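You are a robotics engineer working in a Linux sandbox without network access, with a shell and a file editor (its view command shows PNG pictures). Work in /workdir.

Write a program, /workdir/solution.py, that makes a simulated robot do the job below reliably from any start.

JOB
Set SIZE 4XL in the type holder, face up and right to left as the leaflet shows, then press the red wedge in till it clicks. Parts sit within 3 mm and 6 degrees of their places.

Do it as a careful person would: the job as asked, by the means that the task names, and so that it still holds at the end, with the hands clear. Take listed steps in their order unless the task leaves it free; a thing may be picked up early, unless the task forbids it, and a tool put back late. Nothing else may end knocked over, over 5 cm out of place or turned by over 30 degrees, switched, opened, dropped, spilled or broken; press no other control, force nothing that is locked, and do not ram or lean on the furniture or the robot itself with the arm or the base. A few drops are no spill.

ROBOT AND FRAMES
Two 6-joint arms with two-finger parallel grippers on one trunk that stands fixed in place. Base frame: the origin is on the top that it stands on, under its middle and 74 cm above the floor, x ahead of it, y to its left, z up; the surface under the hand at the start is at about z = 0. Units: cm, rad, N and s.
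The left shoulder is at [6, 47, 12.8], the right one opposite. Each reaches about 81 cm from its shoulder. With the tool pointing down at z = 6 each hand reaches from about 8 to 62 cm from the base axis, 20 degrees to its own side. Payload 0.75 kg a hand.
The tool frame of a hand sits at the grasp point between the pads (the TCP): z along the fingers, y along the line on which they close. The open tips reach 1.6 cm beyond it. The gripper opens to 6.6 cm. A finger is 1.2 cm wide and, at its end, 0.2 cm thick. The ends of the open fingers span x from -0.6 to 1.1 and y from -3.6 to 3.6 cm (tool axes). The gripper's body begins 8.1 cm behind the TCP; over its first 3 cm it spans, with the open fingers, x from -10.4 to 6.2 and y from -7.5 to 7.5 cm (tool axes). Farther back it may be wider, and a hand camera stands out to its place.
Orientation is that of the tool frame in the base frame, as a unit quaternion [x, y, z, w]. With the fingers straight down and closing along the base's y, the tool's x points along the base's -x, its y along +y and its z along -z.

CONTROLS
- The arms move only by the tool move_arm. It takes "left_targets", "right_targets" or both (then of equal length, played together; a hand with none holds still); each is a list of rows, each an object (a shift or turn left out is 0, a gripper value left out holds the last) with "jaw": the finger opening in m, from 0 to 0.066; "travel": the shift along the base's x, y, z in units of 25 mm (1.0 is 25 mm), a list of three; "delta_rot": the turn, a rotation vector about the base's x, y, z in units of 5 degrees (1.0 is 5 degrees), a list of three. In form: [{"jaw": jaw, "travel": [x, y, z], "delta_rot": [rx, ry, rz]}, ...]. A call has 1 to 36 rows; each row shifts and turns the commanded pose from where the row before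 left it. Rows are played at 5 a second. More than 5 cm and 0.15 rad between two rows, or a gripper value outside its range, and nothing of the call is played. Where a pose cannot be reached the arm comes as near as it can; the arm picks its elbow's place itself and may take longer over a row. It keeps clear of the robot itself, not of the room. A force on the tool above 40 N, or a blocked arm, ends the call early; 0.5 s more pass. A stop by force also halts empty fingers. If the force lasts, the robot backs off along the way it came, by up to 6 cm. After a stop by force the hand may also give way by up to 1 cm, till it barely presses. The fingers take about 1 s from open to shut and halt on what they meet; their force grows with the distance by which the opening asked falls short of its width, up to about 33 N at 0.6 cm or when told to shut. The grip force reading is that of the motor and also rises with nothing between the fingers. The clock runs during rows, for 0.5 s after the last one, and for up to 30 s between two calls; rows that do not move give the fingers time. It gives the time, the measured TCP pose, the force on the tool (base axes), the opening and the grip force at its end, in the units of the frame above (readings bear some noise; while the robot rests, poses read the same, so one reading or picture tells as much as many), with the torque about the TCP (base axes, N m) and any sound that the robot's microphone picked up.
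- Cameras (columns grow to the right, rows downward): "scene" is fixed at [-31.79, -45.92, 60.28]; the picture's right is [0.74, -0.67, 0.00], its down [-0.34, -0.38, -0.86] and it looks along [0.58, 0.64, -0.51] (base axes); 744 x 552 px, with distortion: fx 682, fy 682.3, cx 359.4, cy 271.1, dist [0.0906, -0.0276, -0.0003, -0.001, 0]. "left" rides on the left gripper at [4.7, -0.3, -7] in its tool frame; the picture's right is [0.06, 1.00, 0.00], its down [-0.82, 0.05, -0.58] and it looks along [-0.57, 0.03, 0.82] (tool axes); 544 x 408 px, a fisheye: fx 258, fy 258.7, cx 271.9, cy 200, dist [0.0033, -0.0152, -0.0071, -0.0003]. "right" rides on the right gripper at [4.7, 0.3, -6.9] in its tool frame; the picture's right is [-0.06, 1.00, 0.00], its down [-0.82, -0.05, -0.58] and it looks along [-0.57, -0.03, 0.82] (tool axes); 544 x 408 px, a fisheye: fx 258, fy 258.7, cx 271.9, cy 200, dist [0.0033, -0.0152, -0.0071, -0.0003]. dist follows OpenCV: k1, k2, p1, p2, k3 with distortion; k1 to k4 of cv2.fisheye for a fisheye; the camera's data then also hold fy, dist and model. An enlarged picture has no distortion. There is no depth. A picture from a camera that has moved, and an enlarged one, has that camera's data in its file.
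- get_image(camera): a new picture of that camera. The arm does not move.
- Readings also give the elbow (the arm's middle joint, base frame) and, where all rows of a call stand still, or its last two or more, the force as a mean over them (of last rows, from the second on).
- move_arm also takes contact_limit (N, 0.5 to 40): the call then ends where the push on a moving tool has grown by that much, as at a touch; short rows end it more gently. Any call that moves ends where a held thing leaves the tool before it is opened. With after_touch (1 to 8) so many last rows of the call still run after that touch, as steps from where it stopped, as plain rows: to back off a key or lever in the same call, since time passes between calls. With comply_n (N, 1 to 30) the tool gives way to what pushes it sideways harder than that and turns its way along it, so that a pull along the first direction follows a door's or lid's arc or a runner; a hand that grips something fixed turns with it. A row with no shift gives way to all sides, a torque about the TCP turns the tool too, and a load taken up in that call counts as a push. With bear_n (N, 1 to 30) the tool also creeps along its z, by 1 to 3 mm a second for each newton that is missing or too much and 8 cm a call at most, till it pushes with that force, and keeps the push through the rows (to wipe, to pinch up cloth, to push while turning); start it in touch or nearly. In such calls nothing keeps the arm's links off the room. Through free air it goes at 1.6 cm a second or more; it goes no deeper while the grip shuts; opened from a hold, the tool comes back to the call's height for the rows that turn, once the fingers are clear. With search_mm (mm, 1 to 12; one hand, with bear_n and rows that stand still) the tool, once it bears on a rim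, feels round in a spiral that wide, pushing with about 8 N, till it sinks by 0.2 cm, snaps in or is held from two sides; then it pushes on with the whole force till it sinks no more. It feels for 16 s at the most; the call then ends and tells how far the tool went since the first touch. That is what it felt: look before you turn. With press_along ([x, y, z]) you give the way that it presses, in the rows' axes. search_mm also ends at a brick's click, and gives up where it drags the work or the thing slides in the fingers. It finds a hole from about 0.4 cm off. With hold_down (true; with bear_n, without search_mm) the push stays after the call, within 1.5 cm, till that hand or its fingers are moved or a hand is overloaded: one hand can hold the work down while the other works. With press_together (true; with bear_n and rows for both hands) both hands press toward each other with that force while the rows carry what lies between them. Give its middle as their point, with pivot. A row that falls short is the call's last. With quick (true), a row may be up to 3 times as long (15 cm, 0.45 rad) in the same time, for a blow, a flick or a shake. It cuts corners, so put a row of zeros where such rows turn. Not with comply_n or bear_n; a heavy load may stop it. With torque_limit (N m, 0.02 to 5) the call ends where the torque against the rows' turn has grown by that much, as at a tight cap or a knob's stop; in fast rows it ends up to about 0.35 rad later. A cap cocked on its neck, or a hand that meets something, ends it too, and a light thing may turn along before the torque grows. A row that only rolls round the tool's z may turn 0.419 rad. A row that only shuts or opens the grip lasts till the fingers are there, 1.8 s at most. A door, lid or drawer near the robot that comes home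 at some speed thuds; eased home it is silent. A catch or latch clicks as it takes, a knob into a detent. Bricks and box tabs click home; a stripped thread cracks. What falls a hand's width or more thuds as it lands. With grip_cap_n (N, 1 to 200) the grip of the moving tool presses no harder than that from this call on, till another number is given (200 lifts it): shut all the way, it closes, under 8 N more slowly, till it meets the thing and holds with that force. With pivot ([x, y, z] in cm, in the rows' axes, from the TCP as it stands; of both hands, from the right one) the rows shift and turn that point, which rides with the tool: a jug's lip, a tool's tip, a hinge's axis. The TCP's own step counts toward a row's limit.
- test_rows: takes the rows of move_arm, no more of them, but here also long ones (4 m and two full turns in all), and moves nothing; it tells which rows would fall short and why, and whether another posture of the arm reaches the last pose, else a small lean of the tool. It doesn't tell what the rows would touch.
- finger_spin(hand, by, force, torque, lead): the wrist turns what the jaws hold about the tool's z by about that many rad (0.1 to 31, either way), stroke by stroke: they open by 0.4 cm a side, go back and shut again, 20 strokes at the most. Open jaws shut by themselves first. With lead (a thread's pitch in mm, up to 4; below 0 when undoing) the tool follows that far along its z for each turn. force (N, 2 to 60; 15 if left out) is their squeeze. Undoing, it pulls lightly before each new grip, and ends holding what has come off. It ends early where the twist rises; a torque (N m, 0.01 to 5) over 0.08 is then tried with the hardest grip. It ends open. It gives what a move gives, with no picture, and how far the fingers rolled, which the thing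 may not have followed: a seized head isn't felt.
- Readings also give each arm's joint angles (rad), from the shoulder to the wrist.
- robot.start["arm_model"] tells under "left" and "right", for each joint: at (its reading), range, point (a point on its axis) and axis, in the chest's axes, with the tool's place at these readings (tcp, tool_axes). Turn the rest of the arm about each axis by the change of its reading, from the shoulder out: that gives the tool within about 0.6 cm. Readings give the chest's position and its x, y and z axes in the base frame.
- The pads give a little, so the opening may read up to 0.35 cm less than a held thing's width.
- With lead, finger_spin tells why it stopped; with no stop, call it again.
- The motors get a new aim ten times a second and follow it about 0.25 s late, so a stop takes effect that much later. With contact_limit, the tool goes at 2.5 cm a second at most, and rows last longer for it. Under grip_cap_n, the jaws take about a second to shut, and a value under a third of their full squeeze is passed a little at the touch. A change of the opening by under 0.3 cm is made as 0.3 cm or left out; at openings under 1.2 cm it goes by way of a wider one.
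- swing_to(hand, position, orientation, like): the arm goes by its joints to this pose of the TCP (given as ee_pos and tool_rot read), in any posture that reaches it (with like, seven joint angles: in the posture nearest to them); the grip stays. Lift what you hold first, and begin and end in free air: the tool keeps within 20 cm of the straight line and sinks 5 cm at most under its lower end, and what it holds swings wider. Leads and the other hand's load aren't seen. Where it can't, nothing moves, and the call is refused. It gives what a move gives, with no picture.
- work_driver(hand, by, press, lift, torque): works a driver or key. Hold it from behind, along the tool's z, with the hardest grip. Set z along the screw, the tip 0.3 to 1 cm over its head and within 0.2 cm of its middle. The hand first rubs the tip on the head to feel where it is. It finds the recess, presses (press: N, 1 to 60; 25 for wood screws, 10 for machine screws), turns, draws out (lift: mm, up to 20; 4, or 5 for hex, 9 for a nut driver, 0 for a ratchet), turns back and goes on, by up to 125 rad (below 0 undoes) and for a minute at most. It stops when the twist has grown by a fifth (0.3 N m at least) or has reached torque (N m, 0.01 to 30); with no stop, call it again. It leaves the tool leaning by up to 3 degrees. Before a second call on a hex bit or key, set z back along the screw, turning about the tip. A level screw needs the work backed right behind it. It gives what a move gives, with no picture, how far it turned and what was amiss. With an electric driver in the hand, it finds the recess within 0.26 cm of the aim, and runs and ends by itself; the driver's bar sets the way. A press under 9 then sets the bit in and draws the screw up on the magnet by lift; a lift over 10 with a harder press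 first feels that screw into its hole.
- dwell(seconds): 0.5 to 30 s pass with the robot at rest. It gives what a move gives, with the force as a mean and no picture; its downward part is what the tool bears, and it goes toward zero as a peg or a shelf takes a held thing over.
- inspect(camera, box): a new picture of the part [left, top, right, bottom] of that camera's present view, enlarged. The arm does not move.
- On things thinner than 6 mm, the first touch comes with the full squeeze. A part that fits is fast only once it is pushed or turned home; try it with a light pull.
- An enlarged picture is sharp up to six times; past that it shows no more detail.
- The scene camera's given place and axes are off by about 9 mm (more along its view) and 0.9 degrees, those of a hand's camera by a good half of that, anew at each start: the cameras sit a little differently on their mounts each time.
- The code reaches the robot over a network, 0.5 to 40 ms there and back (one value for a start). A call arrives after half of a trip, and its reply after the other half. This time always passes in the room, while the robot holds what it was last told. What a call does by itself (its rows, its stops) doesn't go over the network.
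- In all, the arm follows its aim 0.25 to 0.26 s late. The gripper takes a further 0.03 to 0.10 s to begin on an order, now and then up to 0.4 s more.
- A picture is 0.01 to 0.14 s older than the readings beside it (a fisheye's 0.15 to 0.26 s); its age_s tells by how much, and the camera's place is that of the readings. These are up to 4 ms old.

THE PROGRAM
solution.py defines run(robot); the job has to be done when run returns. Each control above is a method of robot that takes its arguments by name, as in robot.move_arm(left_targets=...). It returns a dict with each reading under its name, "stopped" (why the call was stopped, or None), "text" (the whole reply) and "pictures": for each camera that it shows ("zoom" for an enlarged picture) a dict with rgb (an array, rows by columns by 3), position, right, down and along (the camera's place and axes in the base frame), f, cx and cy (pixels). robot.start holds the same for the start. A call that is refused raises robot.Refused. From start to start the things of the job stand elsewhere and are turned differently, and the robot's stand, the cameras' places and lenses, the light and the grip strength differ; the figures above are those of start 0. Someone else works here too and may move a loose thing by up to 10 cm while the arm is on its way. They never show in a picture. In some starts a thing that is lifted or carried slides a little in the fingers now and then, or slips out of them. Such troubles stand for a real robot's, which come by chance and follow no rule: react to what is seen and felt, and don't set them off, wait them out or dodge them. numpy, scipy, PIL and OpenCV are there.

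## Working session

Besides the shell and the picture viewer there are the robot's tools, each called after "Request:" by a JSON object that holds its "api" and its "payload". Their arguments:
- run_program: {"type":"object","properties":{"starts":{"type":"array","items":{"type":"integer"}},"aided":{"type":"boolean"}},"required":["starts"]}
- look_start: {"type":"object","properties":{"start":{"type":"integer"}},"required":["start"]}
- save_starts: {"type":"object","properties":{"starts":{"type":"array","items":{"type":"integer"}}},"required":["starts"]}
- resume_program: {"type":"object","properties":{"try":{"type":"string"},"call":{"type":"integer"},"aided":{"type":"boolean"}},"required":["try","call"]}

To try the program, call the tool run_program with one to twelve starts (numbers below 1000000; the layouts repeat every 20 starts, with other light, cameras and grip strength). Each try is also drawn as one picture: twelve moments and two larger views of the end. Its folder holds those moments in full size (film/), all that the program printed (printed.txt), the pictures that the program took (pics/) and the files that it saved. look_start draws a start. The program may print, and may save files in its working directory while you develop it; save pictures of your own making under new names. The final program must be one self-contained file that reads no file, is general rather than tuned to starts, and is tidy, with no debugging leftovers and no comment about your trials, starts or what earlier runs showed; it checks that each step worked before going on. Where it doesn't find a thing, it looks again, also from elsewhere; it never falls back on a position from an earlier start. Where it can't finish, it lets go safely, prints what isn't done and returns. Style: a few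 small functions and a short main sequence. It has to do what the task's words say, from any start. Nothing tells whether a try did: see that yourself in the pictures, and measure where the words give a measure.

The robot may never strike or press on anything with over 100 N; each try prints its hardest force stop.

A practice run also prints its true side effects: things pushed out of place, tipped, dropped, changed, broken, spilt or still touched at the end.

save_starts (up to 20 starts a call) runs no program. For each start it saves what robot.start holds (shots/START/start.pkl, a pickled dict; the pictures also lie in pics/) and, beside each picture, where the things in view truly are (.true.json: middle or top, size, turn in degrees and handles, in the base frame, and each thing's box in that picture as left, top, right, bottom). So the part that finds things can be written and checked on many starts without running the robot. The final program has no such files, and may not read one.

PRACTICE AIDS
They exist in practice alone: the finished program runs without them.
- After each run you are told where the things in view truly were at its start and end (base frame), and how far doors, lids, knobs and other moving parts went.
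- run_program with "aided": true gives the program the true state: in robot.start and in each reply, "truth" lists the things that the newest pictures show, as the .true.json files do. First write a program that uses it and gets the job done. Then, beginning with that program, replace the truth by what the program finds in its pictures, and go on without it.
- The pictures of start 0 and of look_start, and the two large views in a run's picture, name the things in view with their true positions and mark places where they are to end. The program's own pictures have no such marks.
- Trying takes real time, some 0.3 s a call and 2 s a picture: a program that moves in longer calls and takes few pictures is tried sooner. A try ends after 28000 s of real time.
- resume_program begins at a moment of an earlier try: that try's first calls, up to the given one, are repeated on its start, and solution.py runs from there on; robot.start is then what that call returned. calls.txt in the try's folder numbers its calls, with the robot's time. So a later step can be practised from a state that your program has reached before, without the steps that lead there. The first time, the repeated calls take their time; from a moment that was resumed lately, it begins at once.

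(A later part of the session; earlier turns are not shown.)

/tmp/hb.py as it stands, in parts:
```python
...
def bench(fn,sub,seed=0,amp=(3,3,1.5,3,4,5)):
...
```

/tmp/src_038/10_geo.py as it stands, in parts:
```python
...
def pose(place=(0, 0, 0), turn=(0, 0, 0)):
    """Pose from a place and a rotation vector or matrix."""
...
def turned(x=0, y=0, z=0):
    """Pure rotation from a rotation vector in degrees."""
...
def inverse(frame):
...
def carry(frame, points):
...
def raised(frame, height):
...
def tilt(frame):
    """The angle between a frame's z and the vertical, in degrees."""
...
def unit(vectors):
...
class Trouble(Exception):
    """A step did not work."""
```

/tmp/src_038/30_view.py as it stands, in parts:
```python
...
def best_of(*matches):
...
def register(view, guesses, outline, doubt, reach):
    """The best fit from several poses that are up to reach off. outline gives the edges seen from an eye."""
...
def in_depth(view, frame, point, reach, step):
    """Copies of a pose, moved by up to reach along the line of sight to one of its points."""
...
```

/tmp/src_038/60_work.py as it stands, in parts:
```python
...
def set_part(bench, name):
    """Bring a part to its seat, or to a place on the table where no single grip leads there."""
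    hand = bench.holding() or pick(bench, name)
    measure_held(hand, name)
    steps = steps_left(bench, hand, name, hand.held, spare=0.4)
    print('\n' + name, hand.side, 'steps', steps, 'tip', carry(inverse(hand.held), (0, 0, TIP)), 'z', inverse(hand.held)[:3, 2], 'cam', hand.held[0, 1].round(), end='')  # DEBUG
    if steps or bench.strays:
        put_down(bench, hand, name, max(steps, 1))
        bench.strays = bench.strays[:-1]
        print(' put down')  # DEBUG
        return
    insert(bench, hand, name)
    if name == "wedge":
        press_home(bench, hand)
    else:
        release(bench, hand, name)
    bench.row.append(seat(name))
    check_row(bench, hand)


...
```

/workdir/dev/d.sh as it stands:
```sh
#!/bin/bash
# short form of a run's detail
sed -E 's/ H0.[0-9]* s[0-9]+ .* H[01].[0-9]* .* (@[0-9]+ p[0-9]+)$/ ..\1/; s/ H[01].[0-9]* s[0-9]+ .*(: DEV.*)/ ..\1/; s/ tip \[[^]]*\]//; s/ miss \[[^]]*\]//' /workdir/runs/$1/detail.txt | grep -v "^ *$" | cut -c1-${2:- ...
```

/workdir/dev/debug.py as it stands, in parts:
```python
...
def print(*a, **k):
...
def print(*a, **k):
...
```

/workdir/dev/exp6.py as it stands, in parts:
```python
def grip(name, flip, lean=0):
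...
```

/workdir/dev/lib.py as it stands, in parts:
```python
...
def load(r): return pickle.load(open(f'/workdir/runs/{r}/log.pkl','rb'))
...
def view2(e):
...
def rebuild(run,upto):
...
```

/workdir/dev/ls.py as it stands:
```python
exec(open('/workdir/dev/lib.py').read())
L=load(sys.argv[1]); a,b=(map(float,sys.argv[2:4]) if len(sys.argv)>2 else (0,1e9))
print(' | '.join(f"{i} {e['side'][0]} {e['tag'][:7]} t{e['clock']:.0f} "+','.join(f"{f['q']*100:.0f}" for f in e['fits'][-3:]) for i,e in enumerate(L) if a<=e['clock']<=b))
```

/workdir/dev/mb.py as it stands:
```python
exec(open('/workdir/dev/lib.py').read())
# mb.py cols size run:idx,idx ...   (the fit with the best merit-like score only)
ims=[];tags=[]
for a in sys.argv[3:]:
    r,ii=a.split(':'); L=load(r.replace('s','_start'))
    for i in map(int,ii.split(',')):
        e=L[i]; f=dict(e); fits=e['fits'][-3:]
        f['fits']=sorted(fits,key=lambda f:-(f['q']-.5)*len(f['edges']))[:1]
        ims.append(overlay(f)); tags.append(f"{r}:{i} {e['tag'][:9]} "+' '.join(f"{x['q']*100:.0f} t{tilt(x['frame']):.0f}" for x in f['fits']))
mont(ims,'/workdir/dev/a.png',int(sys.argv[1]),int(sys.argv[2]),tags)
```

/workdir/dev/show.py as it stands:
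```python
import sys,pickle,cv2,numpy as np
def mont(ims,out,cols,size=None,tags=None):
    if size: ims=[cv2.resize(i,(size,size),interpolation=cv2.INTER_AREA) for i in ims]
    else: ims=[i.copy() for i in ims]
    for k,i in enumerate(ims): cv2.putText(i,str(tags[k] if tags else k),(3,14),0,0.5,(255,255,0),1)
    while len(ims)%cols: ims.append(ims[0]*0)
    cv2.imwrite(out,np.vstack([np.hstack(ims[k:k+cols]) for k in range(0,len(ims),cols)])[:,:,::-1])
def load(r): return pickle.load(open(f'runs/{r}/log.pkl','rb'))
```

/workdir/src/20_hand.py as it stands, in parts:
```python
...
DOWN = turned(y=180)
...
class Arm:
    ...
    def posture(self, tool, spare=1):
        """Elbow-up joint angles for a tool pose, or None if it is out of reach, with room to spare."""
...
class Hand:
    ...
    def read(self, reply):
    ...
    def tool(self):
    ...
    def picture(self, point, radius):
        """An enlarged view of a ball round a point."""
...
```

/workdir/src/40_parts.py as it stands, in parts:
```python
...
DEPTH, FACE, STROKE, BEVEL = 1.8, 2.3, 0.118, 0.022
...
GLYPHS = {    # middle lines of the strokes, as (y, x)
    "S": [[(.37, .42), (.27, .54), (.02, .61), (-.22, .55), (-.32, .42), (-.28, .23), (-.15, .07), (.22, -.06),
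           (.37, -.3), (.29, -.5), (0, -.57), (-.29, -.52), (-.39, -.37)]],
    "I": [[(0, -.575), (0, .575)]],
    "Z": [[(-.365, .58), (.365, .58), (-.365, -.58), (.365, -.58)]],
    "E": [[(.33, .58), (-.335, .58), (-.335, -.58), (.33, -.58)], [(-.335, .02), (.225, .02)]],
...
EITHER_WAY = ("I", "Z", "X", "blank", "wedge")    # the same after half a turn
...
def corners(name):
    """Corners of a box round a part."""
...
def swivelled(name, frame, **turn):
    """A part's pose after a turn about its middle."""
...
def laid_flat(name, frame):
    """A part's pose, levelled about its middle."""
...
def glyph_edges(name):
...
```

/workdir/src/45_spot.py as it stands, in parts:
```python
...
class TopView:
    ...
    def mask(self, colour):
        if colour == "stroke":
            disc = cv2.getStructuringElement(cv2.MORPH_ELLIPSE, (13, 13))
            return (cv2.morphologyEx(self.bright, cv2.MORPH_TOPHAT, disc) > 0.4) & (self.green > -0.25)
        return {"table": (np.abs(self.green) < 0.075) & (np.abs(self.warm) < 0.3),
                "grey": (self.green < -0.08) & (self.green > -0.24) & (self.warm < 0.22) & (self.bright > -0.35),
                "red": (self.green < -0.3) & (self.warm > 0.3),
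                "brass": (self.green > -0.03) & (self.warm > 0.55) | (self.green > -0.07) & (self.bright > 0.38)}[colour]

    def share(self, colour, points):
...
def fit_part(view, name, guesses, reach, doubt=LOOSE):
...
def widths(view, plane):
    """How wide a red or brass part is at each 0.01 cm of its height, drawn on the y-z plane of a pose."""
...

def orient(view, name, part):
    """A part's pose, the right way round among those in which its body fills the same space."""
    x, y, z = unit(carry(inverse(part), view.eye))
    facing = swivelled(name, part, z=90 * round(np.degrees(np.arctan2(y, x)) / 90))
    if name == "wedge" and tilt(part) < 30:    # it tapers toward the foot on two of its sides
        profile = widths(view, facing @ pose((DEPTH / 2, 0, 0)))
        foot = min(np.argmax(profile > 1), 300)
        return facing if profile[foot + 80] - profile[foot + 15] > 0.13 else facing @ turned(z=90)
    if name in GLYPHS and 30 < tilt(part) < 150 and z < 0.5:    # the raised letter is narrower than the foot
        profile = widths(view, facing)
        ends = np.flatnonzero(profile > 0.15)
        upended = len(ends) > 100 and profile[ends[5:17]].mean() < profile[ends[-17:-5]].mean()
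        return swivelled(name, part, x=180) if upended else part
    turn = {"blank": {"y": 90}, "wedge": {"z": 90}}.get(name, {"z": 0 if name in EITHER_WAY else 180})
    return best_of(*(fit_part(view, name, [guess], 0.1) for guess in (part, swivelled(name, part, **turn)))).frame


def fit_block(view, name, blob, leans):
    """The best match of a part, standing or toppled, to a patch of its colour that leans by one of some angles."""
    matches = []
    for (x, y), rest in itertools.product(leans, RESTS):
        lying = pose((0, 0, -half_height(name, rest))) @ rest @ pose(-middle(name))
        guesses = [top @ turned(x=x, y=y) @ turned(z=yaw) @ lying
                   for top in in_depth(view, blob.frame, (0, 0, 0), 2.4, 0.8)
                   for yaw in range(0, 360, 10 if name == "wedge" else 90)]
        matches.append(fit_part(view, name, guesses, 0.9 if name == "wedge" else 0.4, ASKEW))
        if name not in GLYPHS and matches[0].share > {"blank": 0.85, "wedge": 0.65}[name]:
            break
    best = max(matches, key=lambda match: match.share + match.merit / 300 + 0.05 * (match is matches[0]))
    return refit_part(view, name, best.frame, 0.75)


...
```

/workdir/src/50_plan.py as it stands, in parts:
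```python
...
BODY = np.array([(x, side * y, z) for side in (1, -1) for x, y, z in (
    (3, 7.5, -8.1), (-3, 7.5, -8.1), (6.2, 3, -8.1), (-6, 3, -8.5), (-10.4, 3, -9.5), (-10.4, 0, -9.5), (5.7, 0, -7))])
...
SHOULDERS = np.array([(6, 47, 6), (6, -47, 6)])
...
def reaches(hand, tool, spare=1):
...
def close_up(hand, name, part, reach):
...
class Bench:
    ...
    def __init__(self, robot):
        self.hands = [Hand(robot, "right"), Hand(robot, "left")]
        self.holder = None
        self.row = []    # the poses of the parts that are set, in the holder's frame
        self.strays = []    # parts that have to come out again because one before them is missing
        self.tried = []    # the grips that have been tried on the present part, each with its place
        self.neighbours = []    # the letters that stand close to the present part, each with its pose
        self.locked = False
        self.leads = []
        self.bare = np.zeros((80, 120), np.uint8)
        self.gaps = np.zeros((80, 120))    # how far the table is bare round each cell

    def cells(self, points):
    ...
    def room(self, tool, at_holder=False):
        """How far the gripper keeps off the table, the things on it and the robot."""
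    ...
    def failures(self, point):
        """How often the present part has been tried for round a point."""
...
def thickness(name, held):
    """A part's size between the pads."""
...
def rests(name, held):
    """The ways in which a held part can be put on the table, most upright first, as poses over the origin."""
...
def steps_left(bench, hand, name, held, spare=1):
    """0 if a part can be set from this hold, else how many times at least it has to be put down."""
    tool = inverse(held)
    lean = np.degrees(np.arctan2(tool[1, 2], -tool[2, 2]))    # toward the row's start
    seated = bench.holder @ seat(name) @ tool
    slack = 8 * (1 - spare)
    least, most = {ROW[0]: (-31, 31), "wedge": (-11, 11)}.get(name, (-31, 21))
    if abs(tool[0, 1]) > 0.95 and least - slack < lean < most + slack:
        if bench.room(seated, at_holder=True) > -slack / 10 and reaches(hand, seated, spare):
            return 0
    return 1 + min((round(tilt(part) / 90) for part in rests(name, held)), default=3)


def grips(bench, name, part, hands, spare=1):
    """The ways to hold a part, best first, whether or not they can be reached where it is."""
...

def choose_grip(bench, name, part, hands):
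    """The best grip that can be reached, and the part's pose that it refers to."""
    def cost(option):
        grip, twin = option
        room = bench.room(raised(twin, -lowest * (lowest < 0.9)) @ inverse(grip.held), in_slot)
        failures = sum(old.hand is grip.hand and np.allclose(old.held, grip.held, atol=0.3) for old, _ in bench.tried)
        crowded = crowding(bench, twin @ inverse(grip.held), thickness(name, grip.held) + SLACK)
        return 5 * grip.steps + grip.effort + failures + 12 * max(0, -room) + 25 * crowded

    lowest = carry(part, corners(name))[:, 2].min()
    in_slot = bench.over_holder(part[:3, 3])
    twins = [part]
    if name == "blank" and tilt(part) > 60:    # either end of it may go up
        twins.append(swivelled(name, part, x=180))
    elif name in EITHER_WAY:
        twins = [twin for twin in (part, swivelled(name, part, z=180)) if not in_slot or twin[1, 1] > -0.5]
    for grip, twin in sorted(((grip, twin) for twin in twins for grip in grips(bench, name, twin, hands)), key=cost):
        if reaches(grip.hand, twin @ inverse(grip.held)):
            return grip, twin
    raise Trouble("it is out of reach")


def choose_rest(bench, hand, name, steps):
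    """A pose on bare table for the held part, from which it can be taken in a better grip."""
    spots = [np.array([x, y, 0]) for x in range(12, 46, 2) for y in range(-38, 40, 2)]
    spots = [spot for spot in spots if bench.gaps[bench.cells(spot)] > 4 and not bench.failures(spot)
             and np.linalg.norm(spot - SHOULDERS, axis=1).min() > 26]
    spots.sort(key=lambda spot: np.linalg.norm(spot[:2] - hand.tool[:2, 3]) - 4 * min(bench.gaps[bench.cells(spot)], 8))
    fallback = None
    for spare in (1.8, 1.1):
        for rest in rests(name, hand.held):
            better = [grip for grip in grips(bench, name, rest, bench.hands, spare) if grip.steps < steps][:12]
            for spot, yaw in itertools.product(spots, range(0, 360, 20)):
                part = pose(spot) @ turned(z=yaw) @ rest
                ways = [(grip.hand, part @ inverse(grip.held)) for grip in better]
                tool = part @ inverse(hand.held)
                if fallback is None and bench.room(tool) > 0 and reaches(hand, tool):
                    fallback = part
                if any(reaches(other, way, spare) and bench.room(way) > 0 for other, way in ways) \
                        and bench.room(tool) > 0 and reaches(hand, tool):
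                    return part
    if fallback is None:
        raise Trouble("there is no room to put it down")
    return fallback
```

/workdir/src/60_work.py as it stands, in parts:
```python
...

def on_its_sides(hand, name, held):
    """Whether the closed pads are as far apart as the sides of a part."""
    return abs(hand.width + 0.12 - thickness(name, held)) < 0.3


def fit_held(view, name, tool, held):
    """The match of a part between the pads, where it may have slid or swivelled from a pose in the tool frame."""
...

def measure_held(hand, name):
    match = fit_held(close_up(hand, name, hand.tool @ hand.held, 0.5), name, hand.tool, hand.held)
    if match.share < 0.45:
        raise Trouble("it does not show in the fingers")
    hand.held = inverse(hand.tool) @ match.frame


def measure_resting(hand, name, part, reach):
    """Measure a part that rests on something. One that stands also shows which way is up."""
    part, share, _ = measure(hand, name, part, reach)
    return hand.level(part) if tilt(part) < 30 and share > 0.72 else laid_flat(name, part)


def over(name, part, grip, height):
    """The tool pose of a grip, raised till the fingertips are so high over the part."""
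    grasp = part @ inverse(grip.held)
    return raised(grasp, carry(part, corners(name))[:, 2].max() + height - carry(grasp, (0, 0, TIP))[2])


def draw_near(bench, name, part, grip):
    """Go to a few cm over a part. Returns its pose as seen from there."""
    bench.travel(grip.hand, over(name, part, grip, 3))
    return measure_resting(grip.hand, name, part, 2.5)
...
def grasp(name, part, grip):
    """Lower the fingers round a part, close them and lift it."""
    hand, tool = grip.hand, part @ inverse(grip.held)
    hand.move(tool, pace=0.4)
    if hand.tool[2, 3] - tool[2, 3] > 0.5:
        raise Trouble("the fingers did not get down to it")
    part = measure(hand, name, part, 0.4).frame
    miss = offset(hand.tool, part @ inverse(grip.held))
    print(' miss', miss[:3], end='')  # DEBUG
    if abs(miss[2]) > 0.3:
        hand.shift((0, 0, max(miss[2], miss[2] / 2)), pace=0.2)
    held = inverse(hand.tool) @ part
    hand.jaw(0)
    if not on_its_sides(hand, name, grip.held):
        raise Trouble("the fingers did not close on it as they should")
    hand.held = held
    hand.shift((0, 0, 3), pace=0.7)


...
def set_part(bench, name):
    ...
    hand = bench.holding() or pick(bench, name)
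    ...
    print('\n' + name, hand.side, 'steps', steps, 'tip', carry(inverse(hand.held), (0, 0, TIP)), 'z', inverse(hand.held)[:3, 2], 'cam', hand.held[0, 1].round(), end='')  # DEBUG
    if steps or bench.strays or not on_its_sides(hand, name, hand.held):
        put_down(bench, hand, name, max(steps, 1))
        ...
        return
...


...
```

```bash
cd /workdir; export OMP_NUM_THREADS=1; cat > /tmp/t3.py <<'E'
exec(open('/workdir/dev/lib.py').read())
for i in (65,73,81,99,107,115,123,139,156):
    b,L=rebuild('043_start45',i); e=L[i]
    F=max(e['fits'][-2:],key=lambda f:f['q'])['frame']; part=laid_flat('Z',orient(view2(L[i+1]),'Z',F))
    lowest=carry(part,corners('Z'))[:,2].min()
    print(i,part[:3,3].round(1),'lowest %.2f'%lowest,'z',part[:3,2].round(1),F[:3,2].round(1))
    out=[]
    for twin in (part,swivelled('Z',part,z=180)):
        for g in grips(b,'Z',twin,b.hands):
            t=twin@inverse(g.held)
            if g.steps<2 and reaches(g.hand,t):
                out.append((round(b.room(raised(twin,-lowest*(lowest<.9))@inverse(g.held)),2),g.hand.side[0],round(tilt(t@DOWN)),round(g.effort,1)))
    print('   ',sorted(out)[::-1][:4])
E
python /tmp/t3.py
```

```text
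65 [12.3 -3.3  0.9] lowest 0.33 z [-0.7  0.8 -0. ] [-0.7  0.8 -0.1]
    [(np.float64(-4.86), 'l', 40, np.float64(1.7)), (np.float64(-4.86), 'l', 40, np.float64(1.5))]
73 [13.5 -7.2  0.7] lowest 0.08 z [ 0.4 -0.9  0. ] [ 0.4 -0.9  0.1]
    []
81 [12.  -3.2  0.9] lowest 0.30 z [-0.7  0.7 -0. ] [-0.7  0.7 -0.1]
    [(np.float64(-4.96), 'l', 40, np.float64(1.7)), (np.float64(-4.96), 'l', 40, np.float64(1.5))]
99 [10.9 -6.9  0.7] lowest 0.13 z [0.3 0.9 0. ] [0.3 0.9 0.1]
    [(np.float64(-1.41), 'l', 40, np.float64(1.7)), (np.float64(-1.41), 'l', 40, np.float64(1.5))]
107 [11.7 -3.2  1. ] lowest 0.43 z [-0.  1. -0.] [-0.  1. -0.]
    []
115 [ 13.8 -11.8   0.9] lowest 0.36 z [-0.4  0.9  0. ] [-0.4  0.9  0. ]
    [(np.float64(-1.41), 'r', 40, np.float64(1.7)), (np.float64(-1.41), 'r', 40, np.float64(1.5)), (np.float64(-1.41), 'l', 40, np.float64(1.7)), (np.float64(-1.41), 'l', 40, np.float64(1.5))]
123 [10.4 -4.8  0.9] lowest 0.26 z [ 0.9  0.5 -0. ] [ 0.9  0.5 -0.1]
    [(np.float64(-1.26), 'r', 40, np.float64(1.7)), (np.float64(-1.26), 'r', 40, np.float64(1.5)), (np.float64(-1.26), 'l', 40, np.float64(1.7)), (np.float64(-1.26), 'l', 40, np.float64(1.5))]
139 [12.3 -4.   1. ] lowest 0.39 z [-0.6 -0.8  0. ] [-0.6 -0.8  0. ]
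    []
156 [12.4 -2.1  1. ] lowest 0.36 z [-0.6 -0.8  0. ] [-0.6 -0.8  0. ]
    []
```

```bash
cd /workdir; export OMP_NUM_THREADS=1; cat > /tmp/t3.py <<'E'
exec(open('/workdir/dev/lib.py').read())
b,L=rebuild('043_start45',63); h=b.hands[0]; name='Z'
t=time.time(); p=choose_rest(b,h,'Z',2); print(p[:3].round(2),time.time()-t)
for rest in rests(name,h.held):
    print('rest',rest[2,:3].round(1))
    for spare in (1.8,1.1):
        G=[g for g in grips(b,name,rest,b.hands,spare) if g.steps<2]
        print(spare,len(G),[(g.hand.side[0],g.steps,round(tilt(rest@inverse(g.held)@DOWN)),round((rest@inverse(g.held))[2,0],1),round(b.room(p@inverse(g.held)),1),reaches(g.hand,p@inverse(g.held),spare)) for g in G[:14]])
for x in range(56,4,-2): print(''.join('#' if not b.bare[x+15,y+60] else '.' if b.gaps[x+15,y+60]<=4 else ' ' for y in range(44,-45,-1)),x)
E
python /tmp/t3.py | sed 's/np.float64//g'
```

```text
[[ -0.94   0.    -0.34  14.36]
 [ -0.34  -0.     0.94 -10.98]
 [  0.     1.     0.     0.59]] 1.1253077983856201
rest [0. 1. 0.]
1.8 4 [('r', 1, 40, (0.6), (0.1), False), ('l', 1, 40, (0.6), (0.1), True), ('r', 1, 50, (0.8), (-1.4), False), ('l', 1, 50, (0.8), (-1.4), False)]
1.1 4 [('r', 1, 40, (0.6), (0.1), False), ('l', 1, 40, (0.6), (0.1), True), ('r', 1, 50, (0.8), (-1.4), False), ('l', 1, 50, (0.8), (-1.4), False)]
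..................##########################################.............##.............. 56
.            ....###########################################....      ........          . 54
.            ....###########################################....       .....              52
.            ....###########################################....                          50
             ....###########################################....                          48
             ....###########################################....                          46
             ....###########################################....                          44
             ....##########################################....                           42
             ....###########################################....                          40
              ..........####...............#################....       .. ......          38
               .....................................#######....     .............         36
                 ....#.......  ............############.......     ....##...##....        34
                ....##...............#.....############....  ....................         32
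                 ........##....###..##.....########............................           30
                 .......###########.............#.....###......#############....          28
              ........############...........##########........#############......        26
             ....##...######............##...#################.....############....       24
             ....#........................#####################...#############....       22
  .           ........##############......##################......................        20
......           .....##############...................................##........         18
..#.....           .........................................................           .. 16
#####.....           ...................               .....###########....         ..... 14
#######....                       .....             ........###########....       .....## 12
########....                                       ....##.#############....     .....#### 10
########....                                     .....####................    .....###### 8
########....                              ..........#########..........      ....######## 6
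```

```bash
cd /workdir; export OMP_NUM_THREADS=1; cat > /tmp/t3.py <<'E'
exec(open('/workdir/dev/lib.py').read())
b,L=rebuild('043_start45',137); name='Z'
print(b.hands[0].arm.limits)
held=b.hands[0].held; print(inverse(held)[:3].round(2))
rest=next(rests(name,held)); print(rest[:3].round(2), carry(rest@inverse(held),BODY)[:,2].min())
for h in b.hands:
  for spare in (1,0.4):
    print(h.side,spare)
    for x in range(44,10,-4):
        s=''
        for y in range(38,-40,-2):
            spot=np.array([x,y,0]); T=[pose(spot)@turned(z=yaw)@rest@inverse(held) for yaw in range(0,360,20)]
            if b.gaps[b.cells(spot)]<=3: s+='#'; continue
            T=[t for t in T if b.room(t)>0]
            n=sum(reaches(h,t,spare) for t in T)
            s+=(str(min(n,9)) if n else '.' if T else 'x')
        print(s,x)
E
python /tmp/t3.py | sed 's/np.float64//g'
```

```text
[[-3.05  3.05]
 [-1.82  1.22]
 [ 0.03  3.11]
 [-3.05  3.05]
 [-1.83  2.2 ]
 [-3.05  3.05]]
[[ 0.   -1.    0.   -0.  ]
 [-0.57  0.    0.82 -1.32]
 [-0.82 -0.   -0.57  1.94]]
[[1. 0. 0. 0.]
 [0. 1. 0. 0.]
 [0. 0. 1. 0.]] 1.2446991816316788
right 1
....#########################xxxxxxxxxx 44
....#########################xxxxxxxxxx 40
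......######################xxxx#####.. 36
......####################xxx#xx#####.. 32
.......##############################xx 28
....##################################x 24
.....#################################. 20
#......##############x#############xxxx 16
##........x##########xxxx#########xxxxx 12
right 0.4
....#########################xxxxxxxxxx 44
....#########################xxxxxxxxxx 40
......######################xxxx#####.. 36
......####################xxx#xx#####1. 32
.......##############################xx 28
....##################################x 24
.....#################################1 20
#......##############x#############xxxx 16
##........x##########xxxx#########xxxxx 12
left 1
....#########################xxxxxxxxxx 44
11..#########################xxxxxxxxxx 40
2.1211######################xxxx#####.. 36
2.2221####################xxx#xx#####.. 32
1555432##############################xx 28
1544##################################x 24
.2343#################################. 20
#.2212.##############x#############xxxx 16
##.1122...x##########xxxx#########xxxxx 12
left 0.4
....#########################xxxxxxxxxx 44
12..#########################xxxxxxxxxx 40
2.2211######################xxxx#####.. 36
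3.2222####################xxx#xx#####.. 32
4765542##############################xx 28
3655##################################x 24
36544#################################. 20
#244121##############x#############xxxx 16
##211221..x##########xxxx#########xxxxx 12
```

```bash
cd /workdir; cat > /tmp/t4.py <<'E'
import json,glob
for s in range(20):
    f=sorted(glob.glob(f'/workdir/shots/{s}/pics/*scene*.true.json'))[0]
    T=json.load(open(f)); T=T['things'] if isinstance(T,dict) and 'things' in T else T
    if s==0: print([t.get('name') for t in T] if isinstance(T,list) else T.keys())
    out=[]
    for t in T:
        if any(k in t['name'] for k in('leaflet','label')): out.append({k:v for k,v in t.items() if k!='box'})
    print(s,str(out)[:260])
E
python /tmp/t4.py | cut -c1-300 | head -22
```

```text
['letter s type', 'letter i type', 'letter z type', 'letter e type', 'blank type', 'figure four type', 'letter x type', 'letter l type', 'locking wedge', 'letter t type', 'type stick', 'type stick', 'type stick', 'sample label', 'letter m type', 'type stick']
0 [{'name': 'sample label', 'centre': [39.0, 9.0, 0.1], 'size': [12.5, 4.0, 0.2], 'yaw': -87.0, 'tilt': 0, 'foot_top_z': [0.0, 0.2]}]
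1 [{'name': 'type leaflet', 'centre': [45.5, 0.7, 13.3], 'size': [42.0, 19.3, 26.5], 'yaw': -88.0, 'tilt': 0, 'foot_top_z': [0.0, 26.5]}, {'name': 'sample label', 'centre': [29.0, -6.0, 0.1], 'size': [12.5, 4.0, 0.2], 'yaw': -87.0, 'tilt': 0, 'foot_top_z': [0.0,
2 [{'name': 'sample label', 'centre': [44.0, -1.0, 0.1], 'size': [12.5, 4.0, 0.2], 'yaw': -87.0, 'tilt': 0, 'foot_top_z': [0.0, 0.2]}]
3 [{'name': 'sample label', 'centre': [39.0, 4.0, 0.1], 'size': [12.5, 4.0, 0.2], 'yaw': -87.0, 'tilt': 0, 'foot_top_z': [0.0, 0.2]}]
4 [{'name': 'type leaflet', 'centre': [54.0, 6.6, 13.3], 'size': [42.0, 19.3, 26.5], 'yaw': -87.0, 'tilt': 0, 'foot_top_z': [0.0, 26.5]}, {'name': 'sample label', 'centre': [39.0, 4.0, 0.1], 'size': [12.5, 4.0, 0.2], 'yaw': -87.0, 'tilt': 0, 'foot_top_z': [0.0, 
5 [{'name': 'type leaflet', 'centre': [48.3, 4.6, 13.3], 'size': [42.0, 19.3, 26.5], 'yaw': -92.0, 'tilt': 0, 'foot_top_z': [0.0, 26.5]}, {'name': 'sample label', 'centre': [34.0, -6.0, 0.1], 'size': [12.5, 4.0, 0.2], 'yaw': -87.0, 'tilt': 0, 'foot_top_z': [0.0,
6 [{'name': 'sample label', 'centre': [44.0, -1.0, 0.1], 'size': [12.5, 4.0, 0.2], 'yaw': -87.0, 'tilt': 0, 'foot_top_z': [0.0, 0.2]}]
7 []
8 [{'name': 'sample label', 'centre': [44.0, 9.0, 0.1], 'size': [12.5, 4.0, 0.2], 'yaw': -87.0, 'tilt': 0, 'foot_top_z': [0.0, 0.2]}, {'name': 'type leaflet', 'centre': [60.9, 10.8, 13.3], 'size': [42.0, 19.3, 26.5], 'yaw': -94.0, 'tilt': 0, 'foot_top_z': [0.0, 
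9 [{'name': 'type leaflet', 'centre': [50.1, -7.5, 13.3], 'size': [42.0, 19.3, 26.5], 'yaw': -91.0, 'tilt': 0, 'foot_top_z': [0.0, 26.5]}, {'name': 'sample label', 'centre': [34.0, -6.0, 0.1], 'size': [12.5, 4.0, 0.2], 'yaw': -87.0, 'tilt': 0, 'foot_top_z': [0.0
10 [{'name': 'type leaflet', 'centre': [49.8, -3.1, 13.3], 'size': [42.0, 19.3, 26.5], 'yaw': -88.0, 'tilt': 0, 'foot_top_z': [0.0, 26.5]}, {'name': 'sample label', 'centre': [34.0, -1.0, 0.1], 'size': [12.5, 4.0, 0.2], 'yaw': -87.0, 'tilt': 0, 'foot_top_z': [0.0
11 [{'name': 'sample label', 'centre': [44.0, -1.0, 0.1], 'size': [12.5, 4.0, 0.2], 'yaw': -87.0, 'tilt': 0, 'foot_top_z': [0.0, 0.2]}]
12 [{'name': 'sample label', 'centre': [44.0, 4.0, 0.1], 'size': [12.5, 4.0, 0.2], 'yaw': -87.0, 'tilt': 0, 'foot_top_z': [0.0, 0.2]}]
13 [{'name': 'type leaflet', 'centre': [50.4, 6.6, 13.3], 'size': [42.0, 19.3, 26.5], 'yaw': -97.0, 'tilt': 0, 'foot_top_z': [0.0, 26.5]}, {'name': 'sample label', 'centre': [34.0, -1.0, 0.1], 'size': [12.5, 4.0, 0.2], 'yaw': -87.0, 'tilt': 0, 'foot_top_z': [0.0,
14 [{'name': 'sample label', 'centre': [39.0, 4.0, 0.1], 'size': [12.5, 4.0, 0.2], 'yaw': -87.0, 'tilt': 0, 'foot_top_z': [0.0, 0.2]}, {'name': 'type leaflet', 'centre': [56.3, 6.4, 13.3], 'size': [42.0, 19.3, 26.5], 'yaw': -94.0, 'tilt': 0, 'foot_top_z': [0.0, 2
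15 [{'name': 'type leaflet', 'centre': [48.5, 8.2, 13.3], 'size': [42.0, 19.3, 26.5], 'yaw': -90.0, 'tilt': 0, 'foot_top_z': [0.0, 26.5]}, {'name': 'sample label', 'centre': [34.0, -1.0, 0.1], 'size': [12.5, 4.0, 0.2], 'yaw': -87.0, 'tilt': 0, 'foot_top_z': [0.0,
16 [{'name': 'type leaflet', 'centre': [48.7, -9.9, 13.3], 'size': [42.0, 19.3, 26.5], 'yaw': -92.0, 'tilt': 0, 'foot_top_z': [0.0, 26.5]}, {'name': 'sample label', 'centre': [34.0, -1.0, 0.1], 'size': [12.5, 4.0, 0.2], 'yaw': -87.0, 'tilt': 0, 'foot_top_z': [0.0
17 [{'name': 'sample label', 'centre': [34.0, -1.0, 0.1], 'size': [12.5, 4.0, 0.2], 'yaw': -87.0, 'tilt': 0, 'foot_top_z': [0.0, 0.2]}, {'name': 'type leaflet', 'centre': [49.7, 6.9, 13.3], 'size': [42.0, 19.3, 26.5], 'yaw': -90.0, 'tilt': 0, 'foot_top_z': [0.0, 
18 [{'name': 'type leaflet', 'centre': [51.5, -10.5, 13.3], 'size': [42.0, 19.3, 26.5], 'yaw': -89.0, 'tilt': 0, 'foot_top_z': [0.0, 26.5]}, {'name': 'sample label', 'centre': [34.0, -1.0, 0.1], 'size': [12.5, 4.0, 0.2], 'yaw': -87.0, 'tilt': 0, 'foot_top_z': [0.
19 [{'name': 'sample label', 'centre': [39.0, -6.0, 0.1], 'size': [12.5, 4.0, 0.2], 'yaw': -87.0, 'tilt': 0, 'foot_top_z': [0.0, 0.2]}, {'name': 'type leaflet', 'centre': [54.4, -3.8, 13.3], 'size': [42.0, 19.3, 26.5], 'yaw': -88.0, 'tilt': 0, 'foot_top_z': [0.0,
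```

```bash
cd /workdir; export OMP_NUM_THREADS=1; dev/d.sh 043_start49; python dev/ls.py 043_start49 660 800
```

```text
S right steps 0 z [-0. -0. -1.] cam -1.0 H0.98 s71S: DEV DROP at [ 24. -10.  10.] @130 p26
S right steps 2 z [ 0.   -1.    0.04] cam 0.0 put down @191 p36
S right steps 1 z [-0.   -0.79 -0.61] cam 1.0 put down @250 p44
S right steps 0 z [ 0.  0. -1.] cam -1.0 ..@319 p56
I: DEV DROP at [26.  7.  5.] @358 p63
I left steps 0 z [ 0.   -0.3  -0.95] cam 1.0 ..@440 p79
Z right steps 0 z [ 0. -0. -1.] cam -1.0 ..@510 p93
E left steps 0 z [ 0.   -0.17 -0.99] cam 1.0 H0.83 s85E: DEV DROP at [24. -7.  9.] @552 p102
E right steps 1 z [-0.76 -0.   -0.64] cam -0.0 put down @624 p110
E right steps 0 z [ 0.  0. -1.] cam -1.0 ..@699 p124
blank: the fingers did not get down to it @726 p128
blank: the fingers did not get down to it @754 p133
blank left steps 2 z [ 1.   -0.   -0.09] cam 0.0 put down @820 p142
blank left steps 0 z [-0.   -0.17 -0.98] cam 1.0 ..@874 p154
4 right steps 0 z [-0.  0. -1.] cam 1.0 ..@951 p166
X left steps 0 z [ 0.01 -0.18 -0.98] cam 1.0 H0.89 s67X: DEV DROP at [23. -4. 11.] @1000 p175
X: it is not where it was @1027 p178
X right steps 2 z [-0.03  1.   -0.  ] cam -0.0 put down @1087 p186
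X: the fingers did not get down to it @1179 p194
X: the fingers could not be brought over it @1256 p205
X: the fingers did not get down to it @1367 p213
X left steps 2 z [ 0.    0.82 -0.57] cam -1.0 put down @1461 p224
X left steps 1 z [ 0.   -0.8  -0.61] cam 1.0 put down @1516 p232
X left steps 0 z [ 0.   -0.17 -0.99] cam 1.0 ..@1584 p244
L right steps 0 z [-0.   -0.17 -0.98] cam -1.0 ..@1664 p258
wedge: DEV DROP at [18.  4.  6.] @1709 p266
wedge right steps 0 z [ 0.    0.01 -1.  ] cam -1.0 ..@1831 p286
The row is set and the wedge has clicked. @1840 p286
116 r holder_ t662 96,96 | 117 r holder_ t666 83 | 118 r measure t666 89 | 119 r holder_ t675 79 | 120 r measure t675 87 | 121 r holder_ t681 82 | 122 r measure t681 85 | 123 r look_at t699 100,99,100 | 124 l examine t711 93,92 | 125 l examine t711 80,77 | 126 l measure t719 37,85,85 | 127 l measure t725 83,83,84 | 128 l examine t733 81,81,81 | 129 l examine t733 81,65 | 130 l measure t744 100 | 131 l measure t750 93 | 132 l measure t752 96 | 133 l examine t760 99,99 | 134 l examine t760 71,79 | 135 l measure t767 81,86 | 136 l measure t779 70,75,78 | 137 l measure t790 71,77,76 | 138 l measure t791 75,86 | 139 l measure t794 78,78 | 140 l survey t800 
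```

```bash
cd /workdir; export OMP_NUM_THREADS=1; python dev/mb.py 5 300 043s49:124,126,127,128,130,131,132,133,135,138; python dev/ls.py 043_start49 1087 1420
```

```text
186 r examine t1088 79,95,95 | 187 r examine t1088  | 188 r measure t1099 96 | 189 r measure t1114 84,84,83 | 190 r measure t1130 82,83,83 | 191 r measure t1146 87 | 192 r measure t1162 90 | 193 r measure t1178 84,85,85 | 194 r examine t1191 74,80,100 | 195 r examine t1191  | 196 l examine t1206 65,64,86 | 197 l examine t1206 79,79 | 198 l measure t1219 86 | 199 l measure t1225 79,77,82 | 200 l measure t1231 78,79,82 | 201 l measure t1238 77,79,82 | 202 l measure t1244 78,80,82 | 203 l measure t1250 78,77,79 | 204 l measure t1256 80,79,81 | 205 r examine t1277 79,94,100 | 206 r examine t1277  | 207 r measure t1288 100 | 208 r measure t1303 86 | 209 r measure t1318 86 | 210 r measure t1334 86 | 211 r measure t1350 84,86 | 212 r measure t1366 85,91 | 213 r examine t1379 73,79,100 | 214 r examine t1379  | 215 l examine t1393 66,63,91 | 216 l examine t1393 81,81 | 217 l measure t1407 100 | 218 l measure t1410 94 | 219 l measure t1414 93 | 220 l measure t1416 93 | 221 l measure t1419 85
```

View /workdir/dev/a.png

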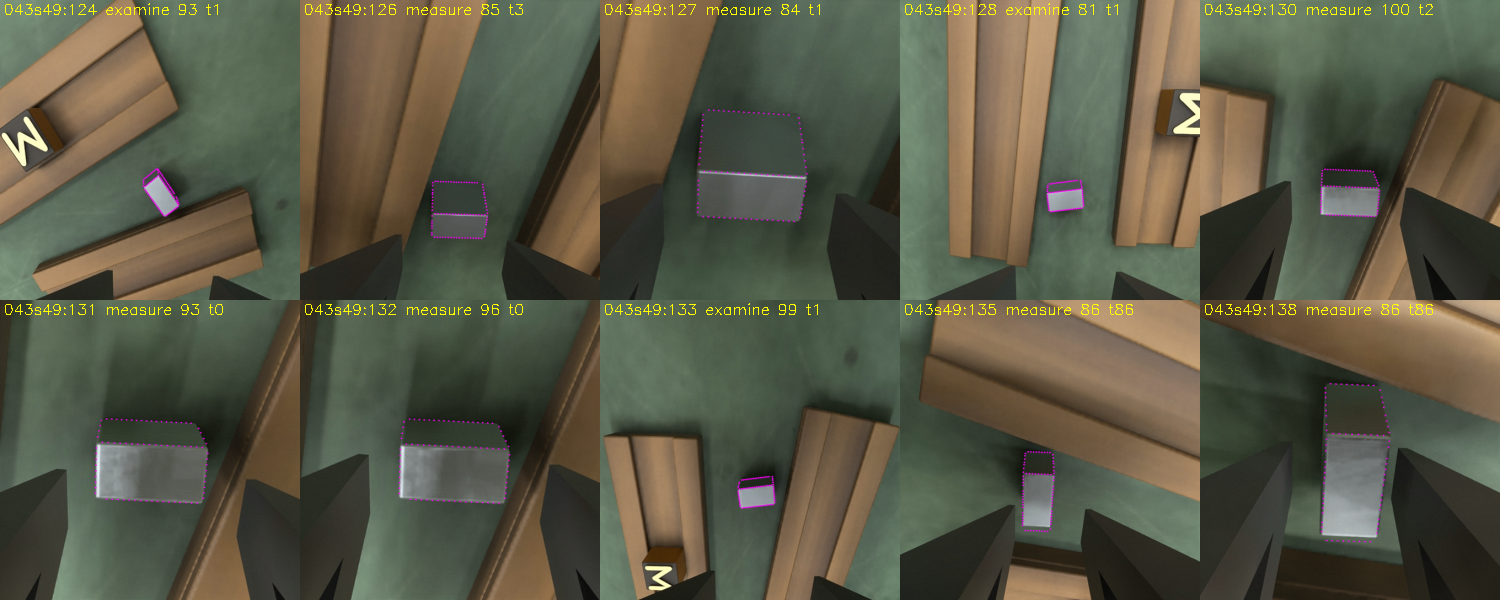

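```bash
cd /workdir; export OMP_NUM_THREADS=1; python dev/mb.py 5 300 043s49:186,188,189,193,196,199,204,207,212,221; cat > /tmp/t1.py <<'E'
exec(open('/workdir/dev/lib.py').read())
b,L=rebuild('043_start49',186)
for i in (186,188,189,193,196,198,199,204,207,208,212,217,221):
    e=L[i]; f=max(e['fits'][-2:],key=lambda f:f['q']); F=f['frame']; h=b.hands[e['side']=='left']
    print(i,e['side'][0],F[:3,3].round(1),'z',F[:3,2].round(1),'tcp',e['tool'][:3,3].round(1),'tz',e['tool'][:3,2].round(2),'tx',e['tool'][:3,0].round(1),'room %.1f'%b.room(e['tool']),h.arm.posture(e['reading'],0))
E
python /tmp/t1.py; ls runs/043_start49; grep -n "1178\|1179\|117[0-9]\." runs/043_start49/calls.txt | head -5
```

```text
186 r [ 14.5 -18.5   0.6] z [-0.6  0.8  0. ] tcp [ 14.8 -17.4  13. ] tz [ 0.    0.01 -1.  ] tx [-0.9 -0.5 -0. ] room 7.8 [ 1.3  -0.11  2.03 -0.02  1.23  0.78]
188 r [ 14.2 -18.5   0.2] z [-0.7  0.8 -0. ] tcp [ 13.1 -16.9   5.2] tz [ 0.41 -0.5  -0.76] tx [ 0.5 -0.6  0.6] room 1.3 [ 1.61  0.38  1.85 -0.42  1.53 -0.51]
189 r [ 14.2 -18.5   0.4] z [-0.7  0.8  0. ] tcp [ 12.8 -16.4   3.8] tz [ 0.44 -0.46 -0.77] tx [ 0.5 -0.6  0.6] room 0.8 [ 1.63  0.4   1.87 -0.44  1.47 -0.47]
193 r [ 14.2 -18.6   0.4] z [-0.7  0.8 -0. ] tcp [ 12.8 -16.7   3.7] tz [ 0.43 -0.47 -0.77] tx [ 0.5 -0.6  0.6] room 1.1 [ 1.62  0.4   1.87 -0.44  1.47 -0.48]
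196 l [ 14.3 -19.4   1.2] z [-0.7  0.7 -0. ] tcp [ 12.5 -15.   12.5] tz [ 0.24 -0.41 -0.88] tx [-0.4  0.8 -0.5] room 7.3 [ 1.53  0.71  0.91 -0.23  1.1   0.56]
198 l [ 14.  -19.    0.6] z [-0.7  0.7 -0. ] tcp [ 12.8 -17.5   6.3] tz [ 0.55 -0.54 -0.64] tx [ 0.5 -0.4  0.8] room 0.8 [ 1.64  0.8   1.11 -0.9   0.82 -1.77]
199 l [ 14.  -19.    0.5] z [-0.7  0.7 -0.1] tcp [ 12.9 -17.4   6. ] tz [ 0.55 -0.54 -0.64] tx [ 0.5 -0.4  0.8] room 0.7 [ 1.64  0.8   1.11 -0.9   0.82 -1.77]
204 l [ 14.1 -19.    0.5] z [-0.7  0.7 -0.1] tcp [ 13.  -17.3   5.6] tz [ 0.55 -0.53 -0.64] tx [ 0.5 -0.5  0.8] room 0.7 [ 1.64  0.81  1.11 -0.9   0.82 -1.77]
207 r [ 14.3 -18.5   0.2] z [-0.7  0.8  0. ] tcp [ 13.1 -17.1   5.4] tz [ 0.41 -0.49 -0.77] tx [ 0.5 -0.6  0.6] room 1.5 [ 1.6   0.36  1.87 -0.42  1.52 -0.51]
208 r [ 14.2 -18.5   0.4] z [-0.7  0.8 -0. ] tcp [ 12.9 -16.5   3.8] tz [ 0.43 -0.48 -0.77] tx [ 0.5 -0.6  0.6] room 1.0 [ 1.62  0.4   1.87 -0.43  1.48 -0.48]
212 r [ 14.2 -18.6   0.4] z [-0.7  0.8 -0. ] tcp [ 12.9 -16.8   3.6] tz [ 0.43 -0.47 -0.77] tx [ 0.5 -0.6  0.6] room 1.2 [ 1.62  0.4   1.88 -0.44  1.46 -0.47]
217 l [ 14.  -18.9   0.6] z [-0.7  0.7 -0. ] tcp [ 13.  -17.5   6.5] tz [ 0.46 -0.46 -0.76] tx [ 0.5 -0.5  0.6] room 1.5 [ 1.6   0.84  0.94 -0.6   0.94 -2.06]
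221 l [ 14.1 -18.6   3.3] z [-0.7  0.7 -0.1] tcp [ 12.6 -17.3   4.2] tz [ 0.46 -0.43 -0.77] tx [ 0.5 -0.5  0.6] room 1.1 [ 1.61  0.87  0.96 -0.61  0.94 -2.03]
calls.txt
detail.txt
film
film.png
log.pkl
pics
printed.txt
solution.py
740:740 1171.6 s move_arm
741:741 1173.8 s move_arm
742:742 1175.7 s move_arm
743:743 1177.6 s move_arm
744:744 1177.7 s inspect
```

View /workdir/dev/a.png

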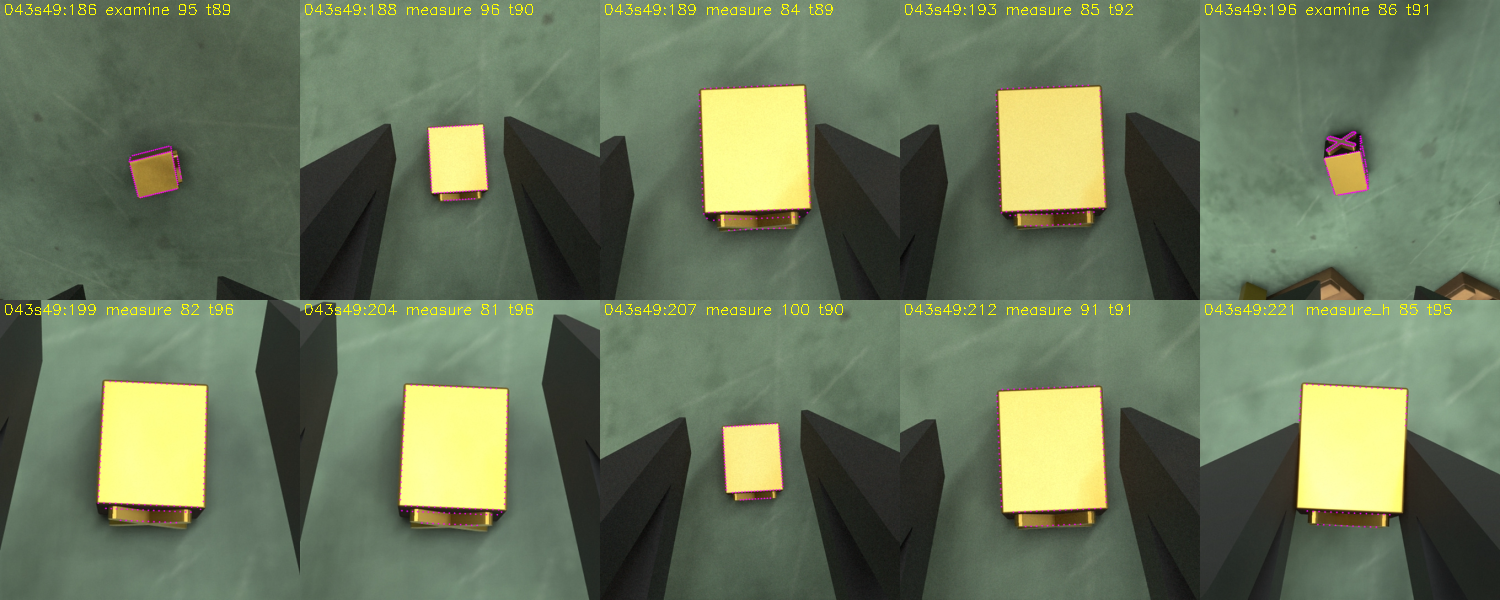

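```bash
cd /workdir; cp -r src /tmp/src_043; cat > /tmp/e.py <<'E'
import re
def sub(f,a,b):
    s=open(f).read(); assert s.count(a)==1,(f,a,s.count(a)); open(f,'w').write(s.replace(a,b))
f='src/45_spot.py'
s=open(f).read()
i=s.index('def orient('); j=s.index('def fit_block(')
s=s[:i]+'''def glyph_share(view, name, part):
    """How well a letter's face alone agrees with a picture."""
    guesses = in_depth(view, part, (0, 0, FACE), 0.6, 0.15)
    return register(view, guesses, lambda eye: glyph_edges(name), (1, 1, 1, .03, .03, .1), 0.15).share


def orient(view, name, part):
    """A part's pose, the right way round among those in which its body fills the same space."""
    x, y, z = unit(carry(inverse(part), view.eye))
    facing = swivelled(name, part, z=90 * round(np.degrees(np.arctan2(y, x)) / 90))
    if name == "wedge" and tilt(part) < 30:    # it tapers toward the foot, which shows from two of its sides
        profile = widths(view, facing @ pose((DEPTH / 2, 0, 0)))
        foot = min(np.argmax(profile > 1), 300)
        taper = profile[foot + 80] - profile[foot + 15]
        telling = max(abs(x), abs(y)) > 0.17 and -0.05 < taper < 0.35
        return swivelled(name, part, z=90) if telling and (taper > 0.13) != (abs(x) > abs(y)) else part
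    if name not in GLYPHS:
        other = swivelled(name, part, y=90) if name == "blank" else swivelled(name, part, z=90)
        return best_of(*(fit_part(view, name, [guess], 0.1) for guess in (part, other))).frame
    if 30 < tilt(part) < 150 and z < 0.5:    # the raised letter is narrower than the foot
        profile = widths(view, facing)
        ends = np.flatnonzero(profile > 0.15)
        upended = len(ends) > 100 and profile[ends[5:17]].mean() < profile[ends[-17:-5]].mean()
        return swivelled(name, part, x=180) if upended else part
    if name in EITHER_WAY:
        return part
    return max(part, swivelled(name, part, z=180), key=functools.partial(glyph_share, view, name))


'''+s[j:]
open(f,'w').write(s)
sub(f,'''        return {"table": (np.abs(self.green) < 0.075) & (np.abs(self.warm) < 0.3),
                "grey": (self.green < -0.08) & (self.green > -0.24) & (self.warm < 0.22) & (self.bright > -0.35),
                "red": (self.green < -0.3) & (self.warm > 0.3),
                "brass": (self.green > -0.03) & (self.warm > 0.55) | (self.green > -0.07) & (self.bright > 0.38)}[colour]
''','''        green, warm, bright = self.green, self.warm, self.bright
        return {"table": (np.abs(green) < 0.075) & (np.abs(warm) < 0.3),
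                "grey": (green < -0.08) & (green > -0.24) & (warm < 0.22) & (bright > -0.35),
                "red": (green < -0.3) & (warm > 0.3),
                "brass": (green > -0.03) & (warm > 0.55) | (green > -0.07) & (bright > 0.38)}[colour]
''')
f='src/50_plan.py'
sub(f,'''        self.locked = False
''','''        self.cramped = None    # a hand that has found no room to stand a part up
        self.locked = False
''')
sub(f,'''    return 1 + min((round(tilt(part) / 90) for part in rests(name, held)), default=3)
''','''    turns = min((round(tilt(part) / 90) for part in rests(name, held)), default=3)
    return 1 + max(turns, hand is bench.cramped and tool[2, 2] > -0.75)
''')
sub(f,'''        failures = sum(old.hand is grip.hand and np.allclose(old.held, grip.held, atol=0.3) for old, _ in bench.tried)
''','''        failures = sum(likeness(old, grip) for old, _ in bench.tried)
''')
sub(f,'''def choose_grip(''','''def likeness(grip, other):
    """How likely it is that what has hindered one grip will hinder another."""
    same_sides = abs(grip.held[1, :3] @ other.held[1, :3]) > 0.9
    return 2 * same_sides + (grip.hand is other.hand and np.allclose(grip.held, other.held, atol=0.3))


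def choose_grip(''')
s=open(f).read()
i=s.index('def choose_rest(')
s=s[:i]+'''def surely_reaches(bench, hand, tool, spare):
    """Whether a hand has room at a pose, and still has if that turns out a little off."""
    shifts = spare * np.array([(1, 0, 0), (-1, 0, 0), (0, 1, 0), (0, -1, 0)])
    return all(bench.room(pose(shift) @ tool) > 0 for shift in shifts) and reaches(hand, tool, spare)


def placings(bench, hand, rest, spare):
    """The poses on bare table in which a hand can leave its part resting on a given side, handiest first."""
    def effort(spot):
        return np.linalg.norm(spot[:2] - hand.tool[:2, 3]) - 4 * min(bench.gaps[bench.cells(spot)], 8)

    for spot in sorted((np.array([x, y, 0]) for x in range(12, 46, 2) for y in range(-38, 40, 2)), key=effort):
        free = bench.gaps[bench.cells(spot)] > 2.2 + spare and np.linalg.norm(spot - SHOULDERS, axis=1).min() > 26
        for yaw in range(0, 360, 20) if free and not bench.failures(spot) else ():
            part = pose(spot) @ turned(z=yaw) @ rest
            if surely_reaches(bench, hand, part @ inverse(hand.held), spare - 0.6):
                yield part


def choose_rest(bench, hand, name, steps):
    """A pose on bare table for the held part, from which it can be taken in a better grip if there is one."""
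    fallback = None
    for spare, rest in itertools.product((1.8, 1.1), rests(name, hand.held)):
        better = [grip for grip in grips(bench, name, rest, bench.hands, spare) if grip.steps < steps][:12]
        for part in placings(bench, hand, rest, spare):
            if any(surely_reaches(bench, grip.hand, part @ inverse(grip.held), spare) for grip in better):
                return part
            fallback = part if fallback is None or tilt(part) < tilt(fallback) - 45 else fallback
    if fallback is None:
        raise Trouble("there is no room to put it down")
    bench.cramped = hand if steps == 1 else None
    return fallback
'''
open(f,'w').write(s)
f='src/60_work.py'
sub(f,'''def on_its_sides(hand, name, held):
    """Whether the closed pads are as far apart as the sides of a part."""
    return abs(hand.width + 0.12 - thickness(name, held)) < 0.3
''','''def misfit(hand, name, held):
    """By how much the closed pads are not as far apart as the sides of a part."""
    return abs(hand.width + 0.12 - thickness(name, held))
''')
sub(f,'''    if not on_its_sides(hand, name, grip.held):''','''    if misfit(hand, name, grip.held) > 0.3:''')
sub(f,'''def measure_held(hand, name):
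    match = fit_held(close_up(hand, name, hand.tool @ hand.held, 0.5), name, hand.tool, hand.held)
    if match.share < 0.45:
        raise Trouble("it does not show in the fingers")
    hand.held = inverse(hand.tool) @ match.frame
''','''def measure_held(hand, name):
    """Find how the part sits in the fingers now. Returns the picture."""
    view = close_up(hand, name, hand.tool @ hand.held, 0.5)
    match = fit_held(view, name, hand.tool, hand.held)
    if match.share < 0.45:
        raise Trouble("it does not show in the fingers")
    hand.held = inverse(hand.tool) @ match.frame
    return view


def check_hold(bench, hand, name):
    """Make sure of the way round that the held part is. Returns how many times it has to be put down."""
    view = measure_held(hand, name)
    old = hand.held  # DEBUG
    if name == "blank":    # it is only a little higher than deep
        hand.held = min(hand.held, swivelled(name, hand.held, y=90), key=functools.partial(misfit, hand, name))
    elif not steps_left(bench, hand, name, hand.held, spare=0.4):
        hand.held = inverse(hand.tool) @ orient(view, name, hand.tool @ hand.held)
    print('\\nFLIPPED' * (not np.allclose(old, hand.held, atol=.3)), end='')  # DEBUG
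    return max(steps_left(bench, hand, name, hand.held, spare=0.4), misfit(hand, name, hand.held) > 0.3)
''')
sub(f,'''    measure_held(hand, name)
    steps = steps_left(bench, hand, name, hand.held, spare=0.4)
''','''    steps = check_hold(bench, hand, name)
''')
sub(f,'''    if steps or bench.strays or not on_its_sides(hand, name, hand.held):''','''    if steps or bench.strays:''')
E
python /tmp/e.py; awk 'length>120 && !/# DEBUG/ {print FILENAME": "FNR}' src/*.py
```

```text
(no output)
```

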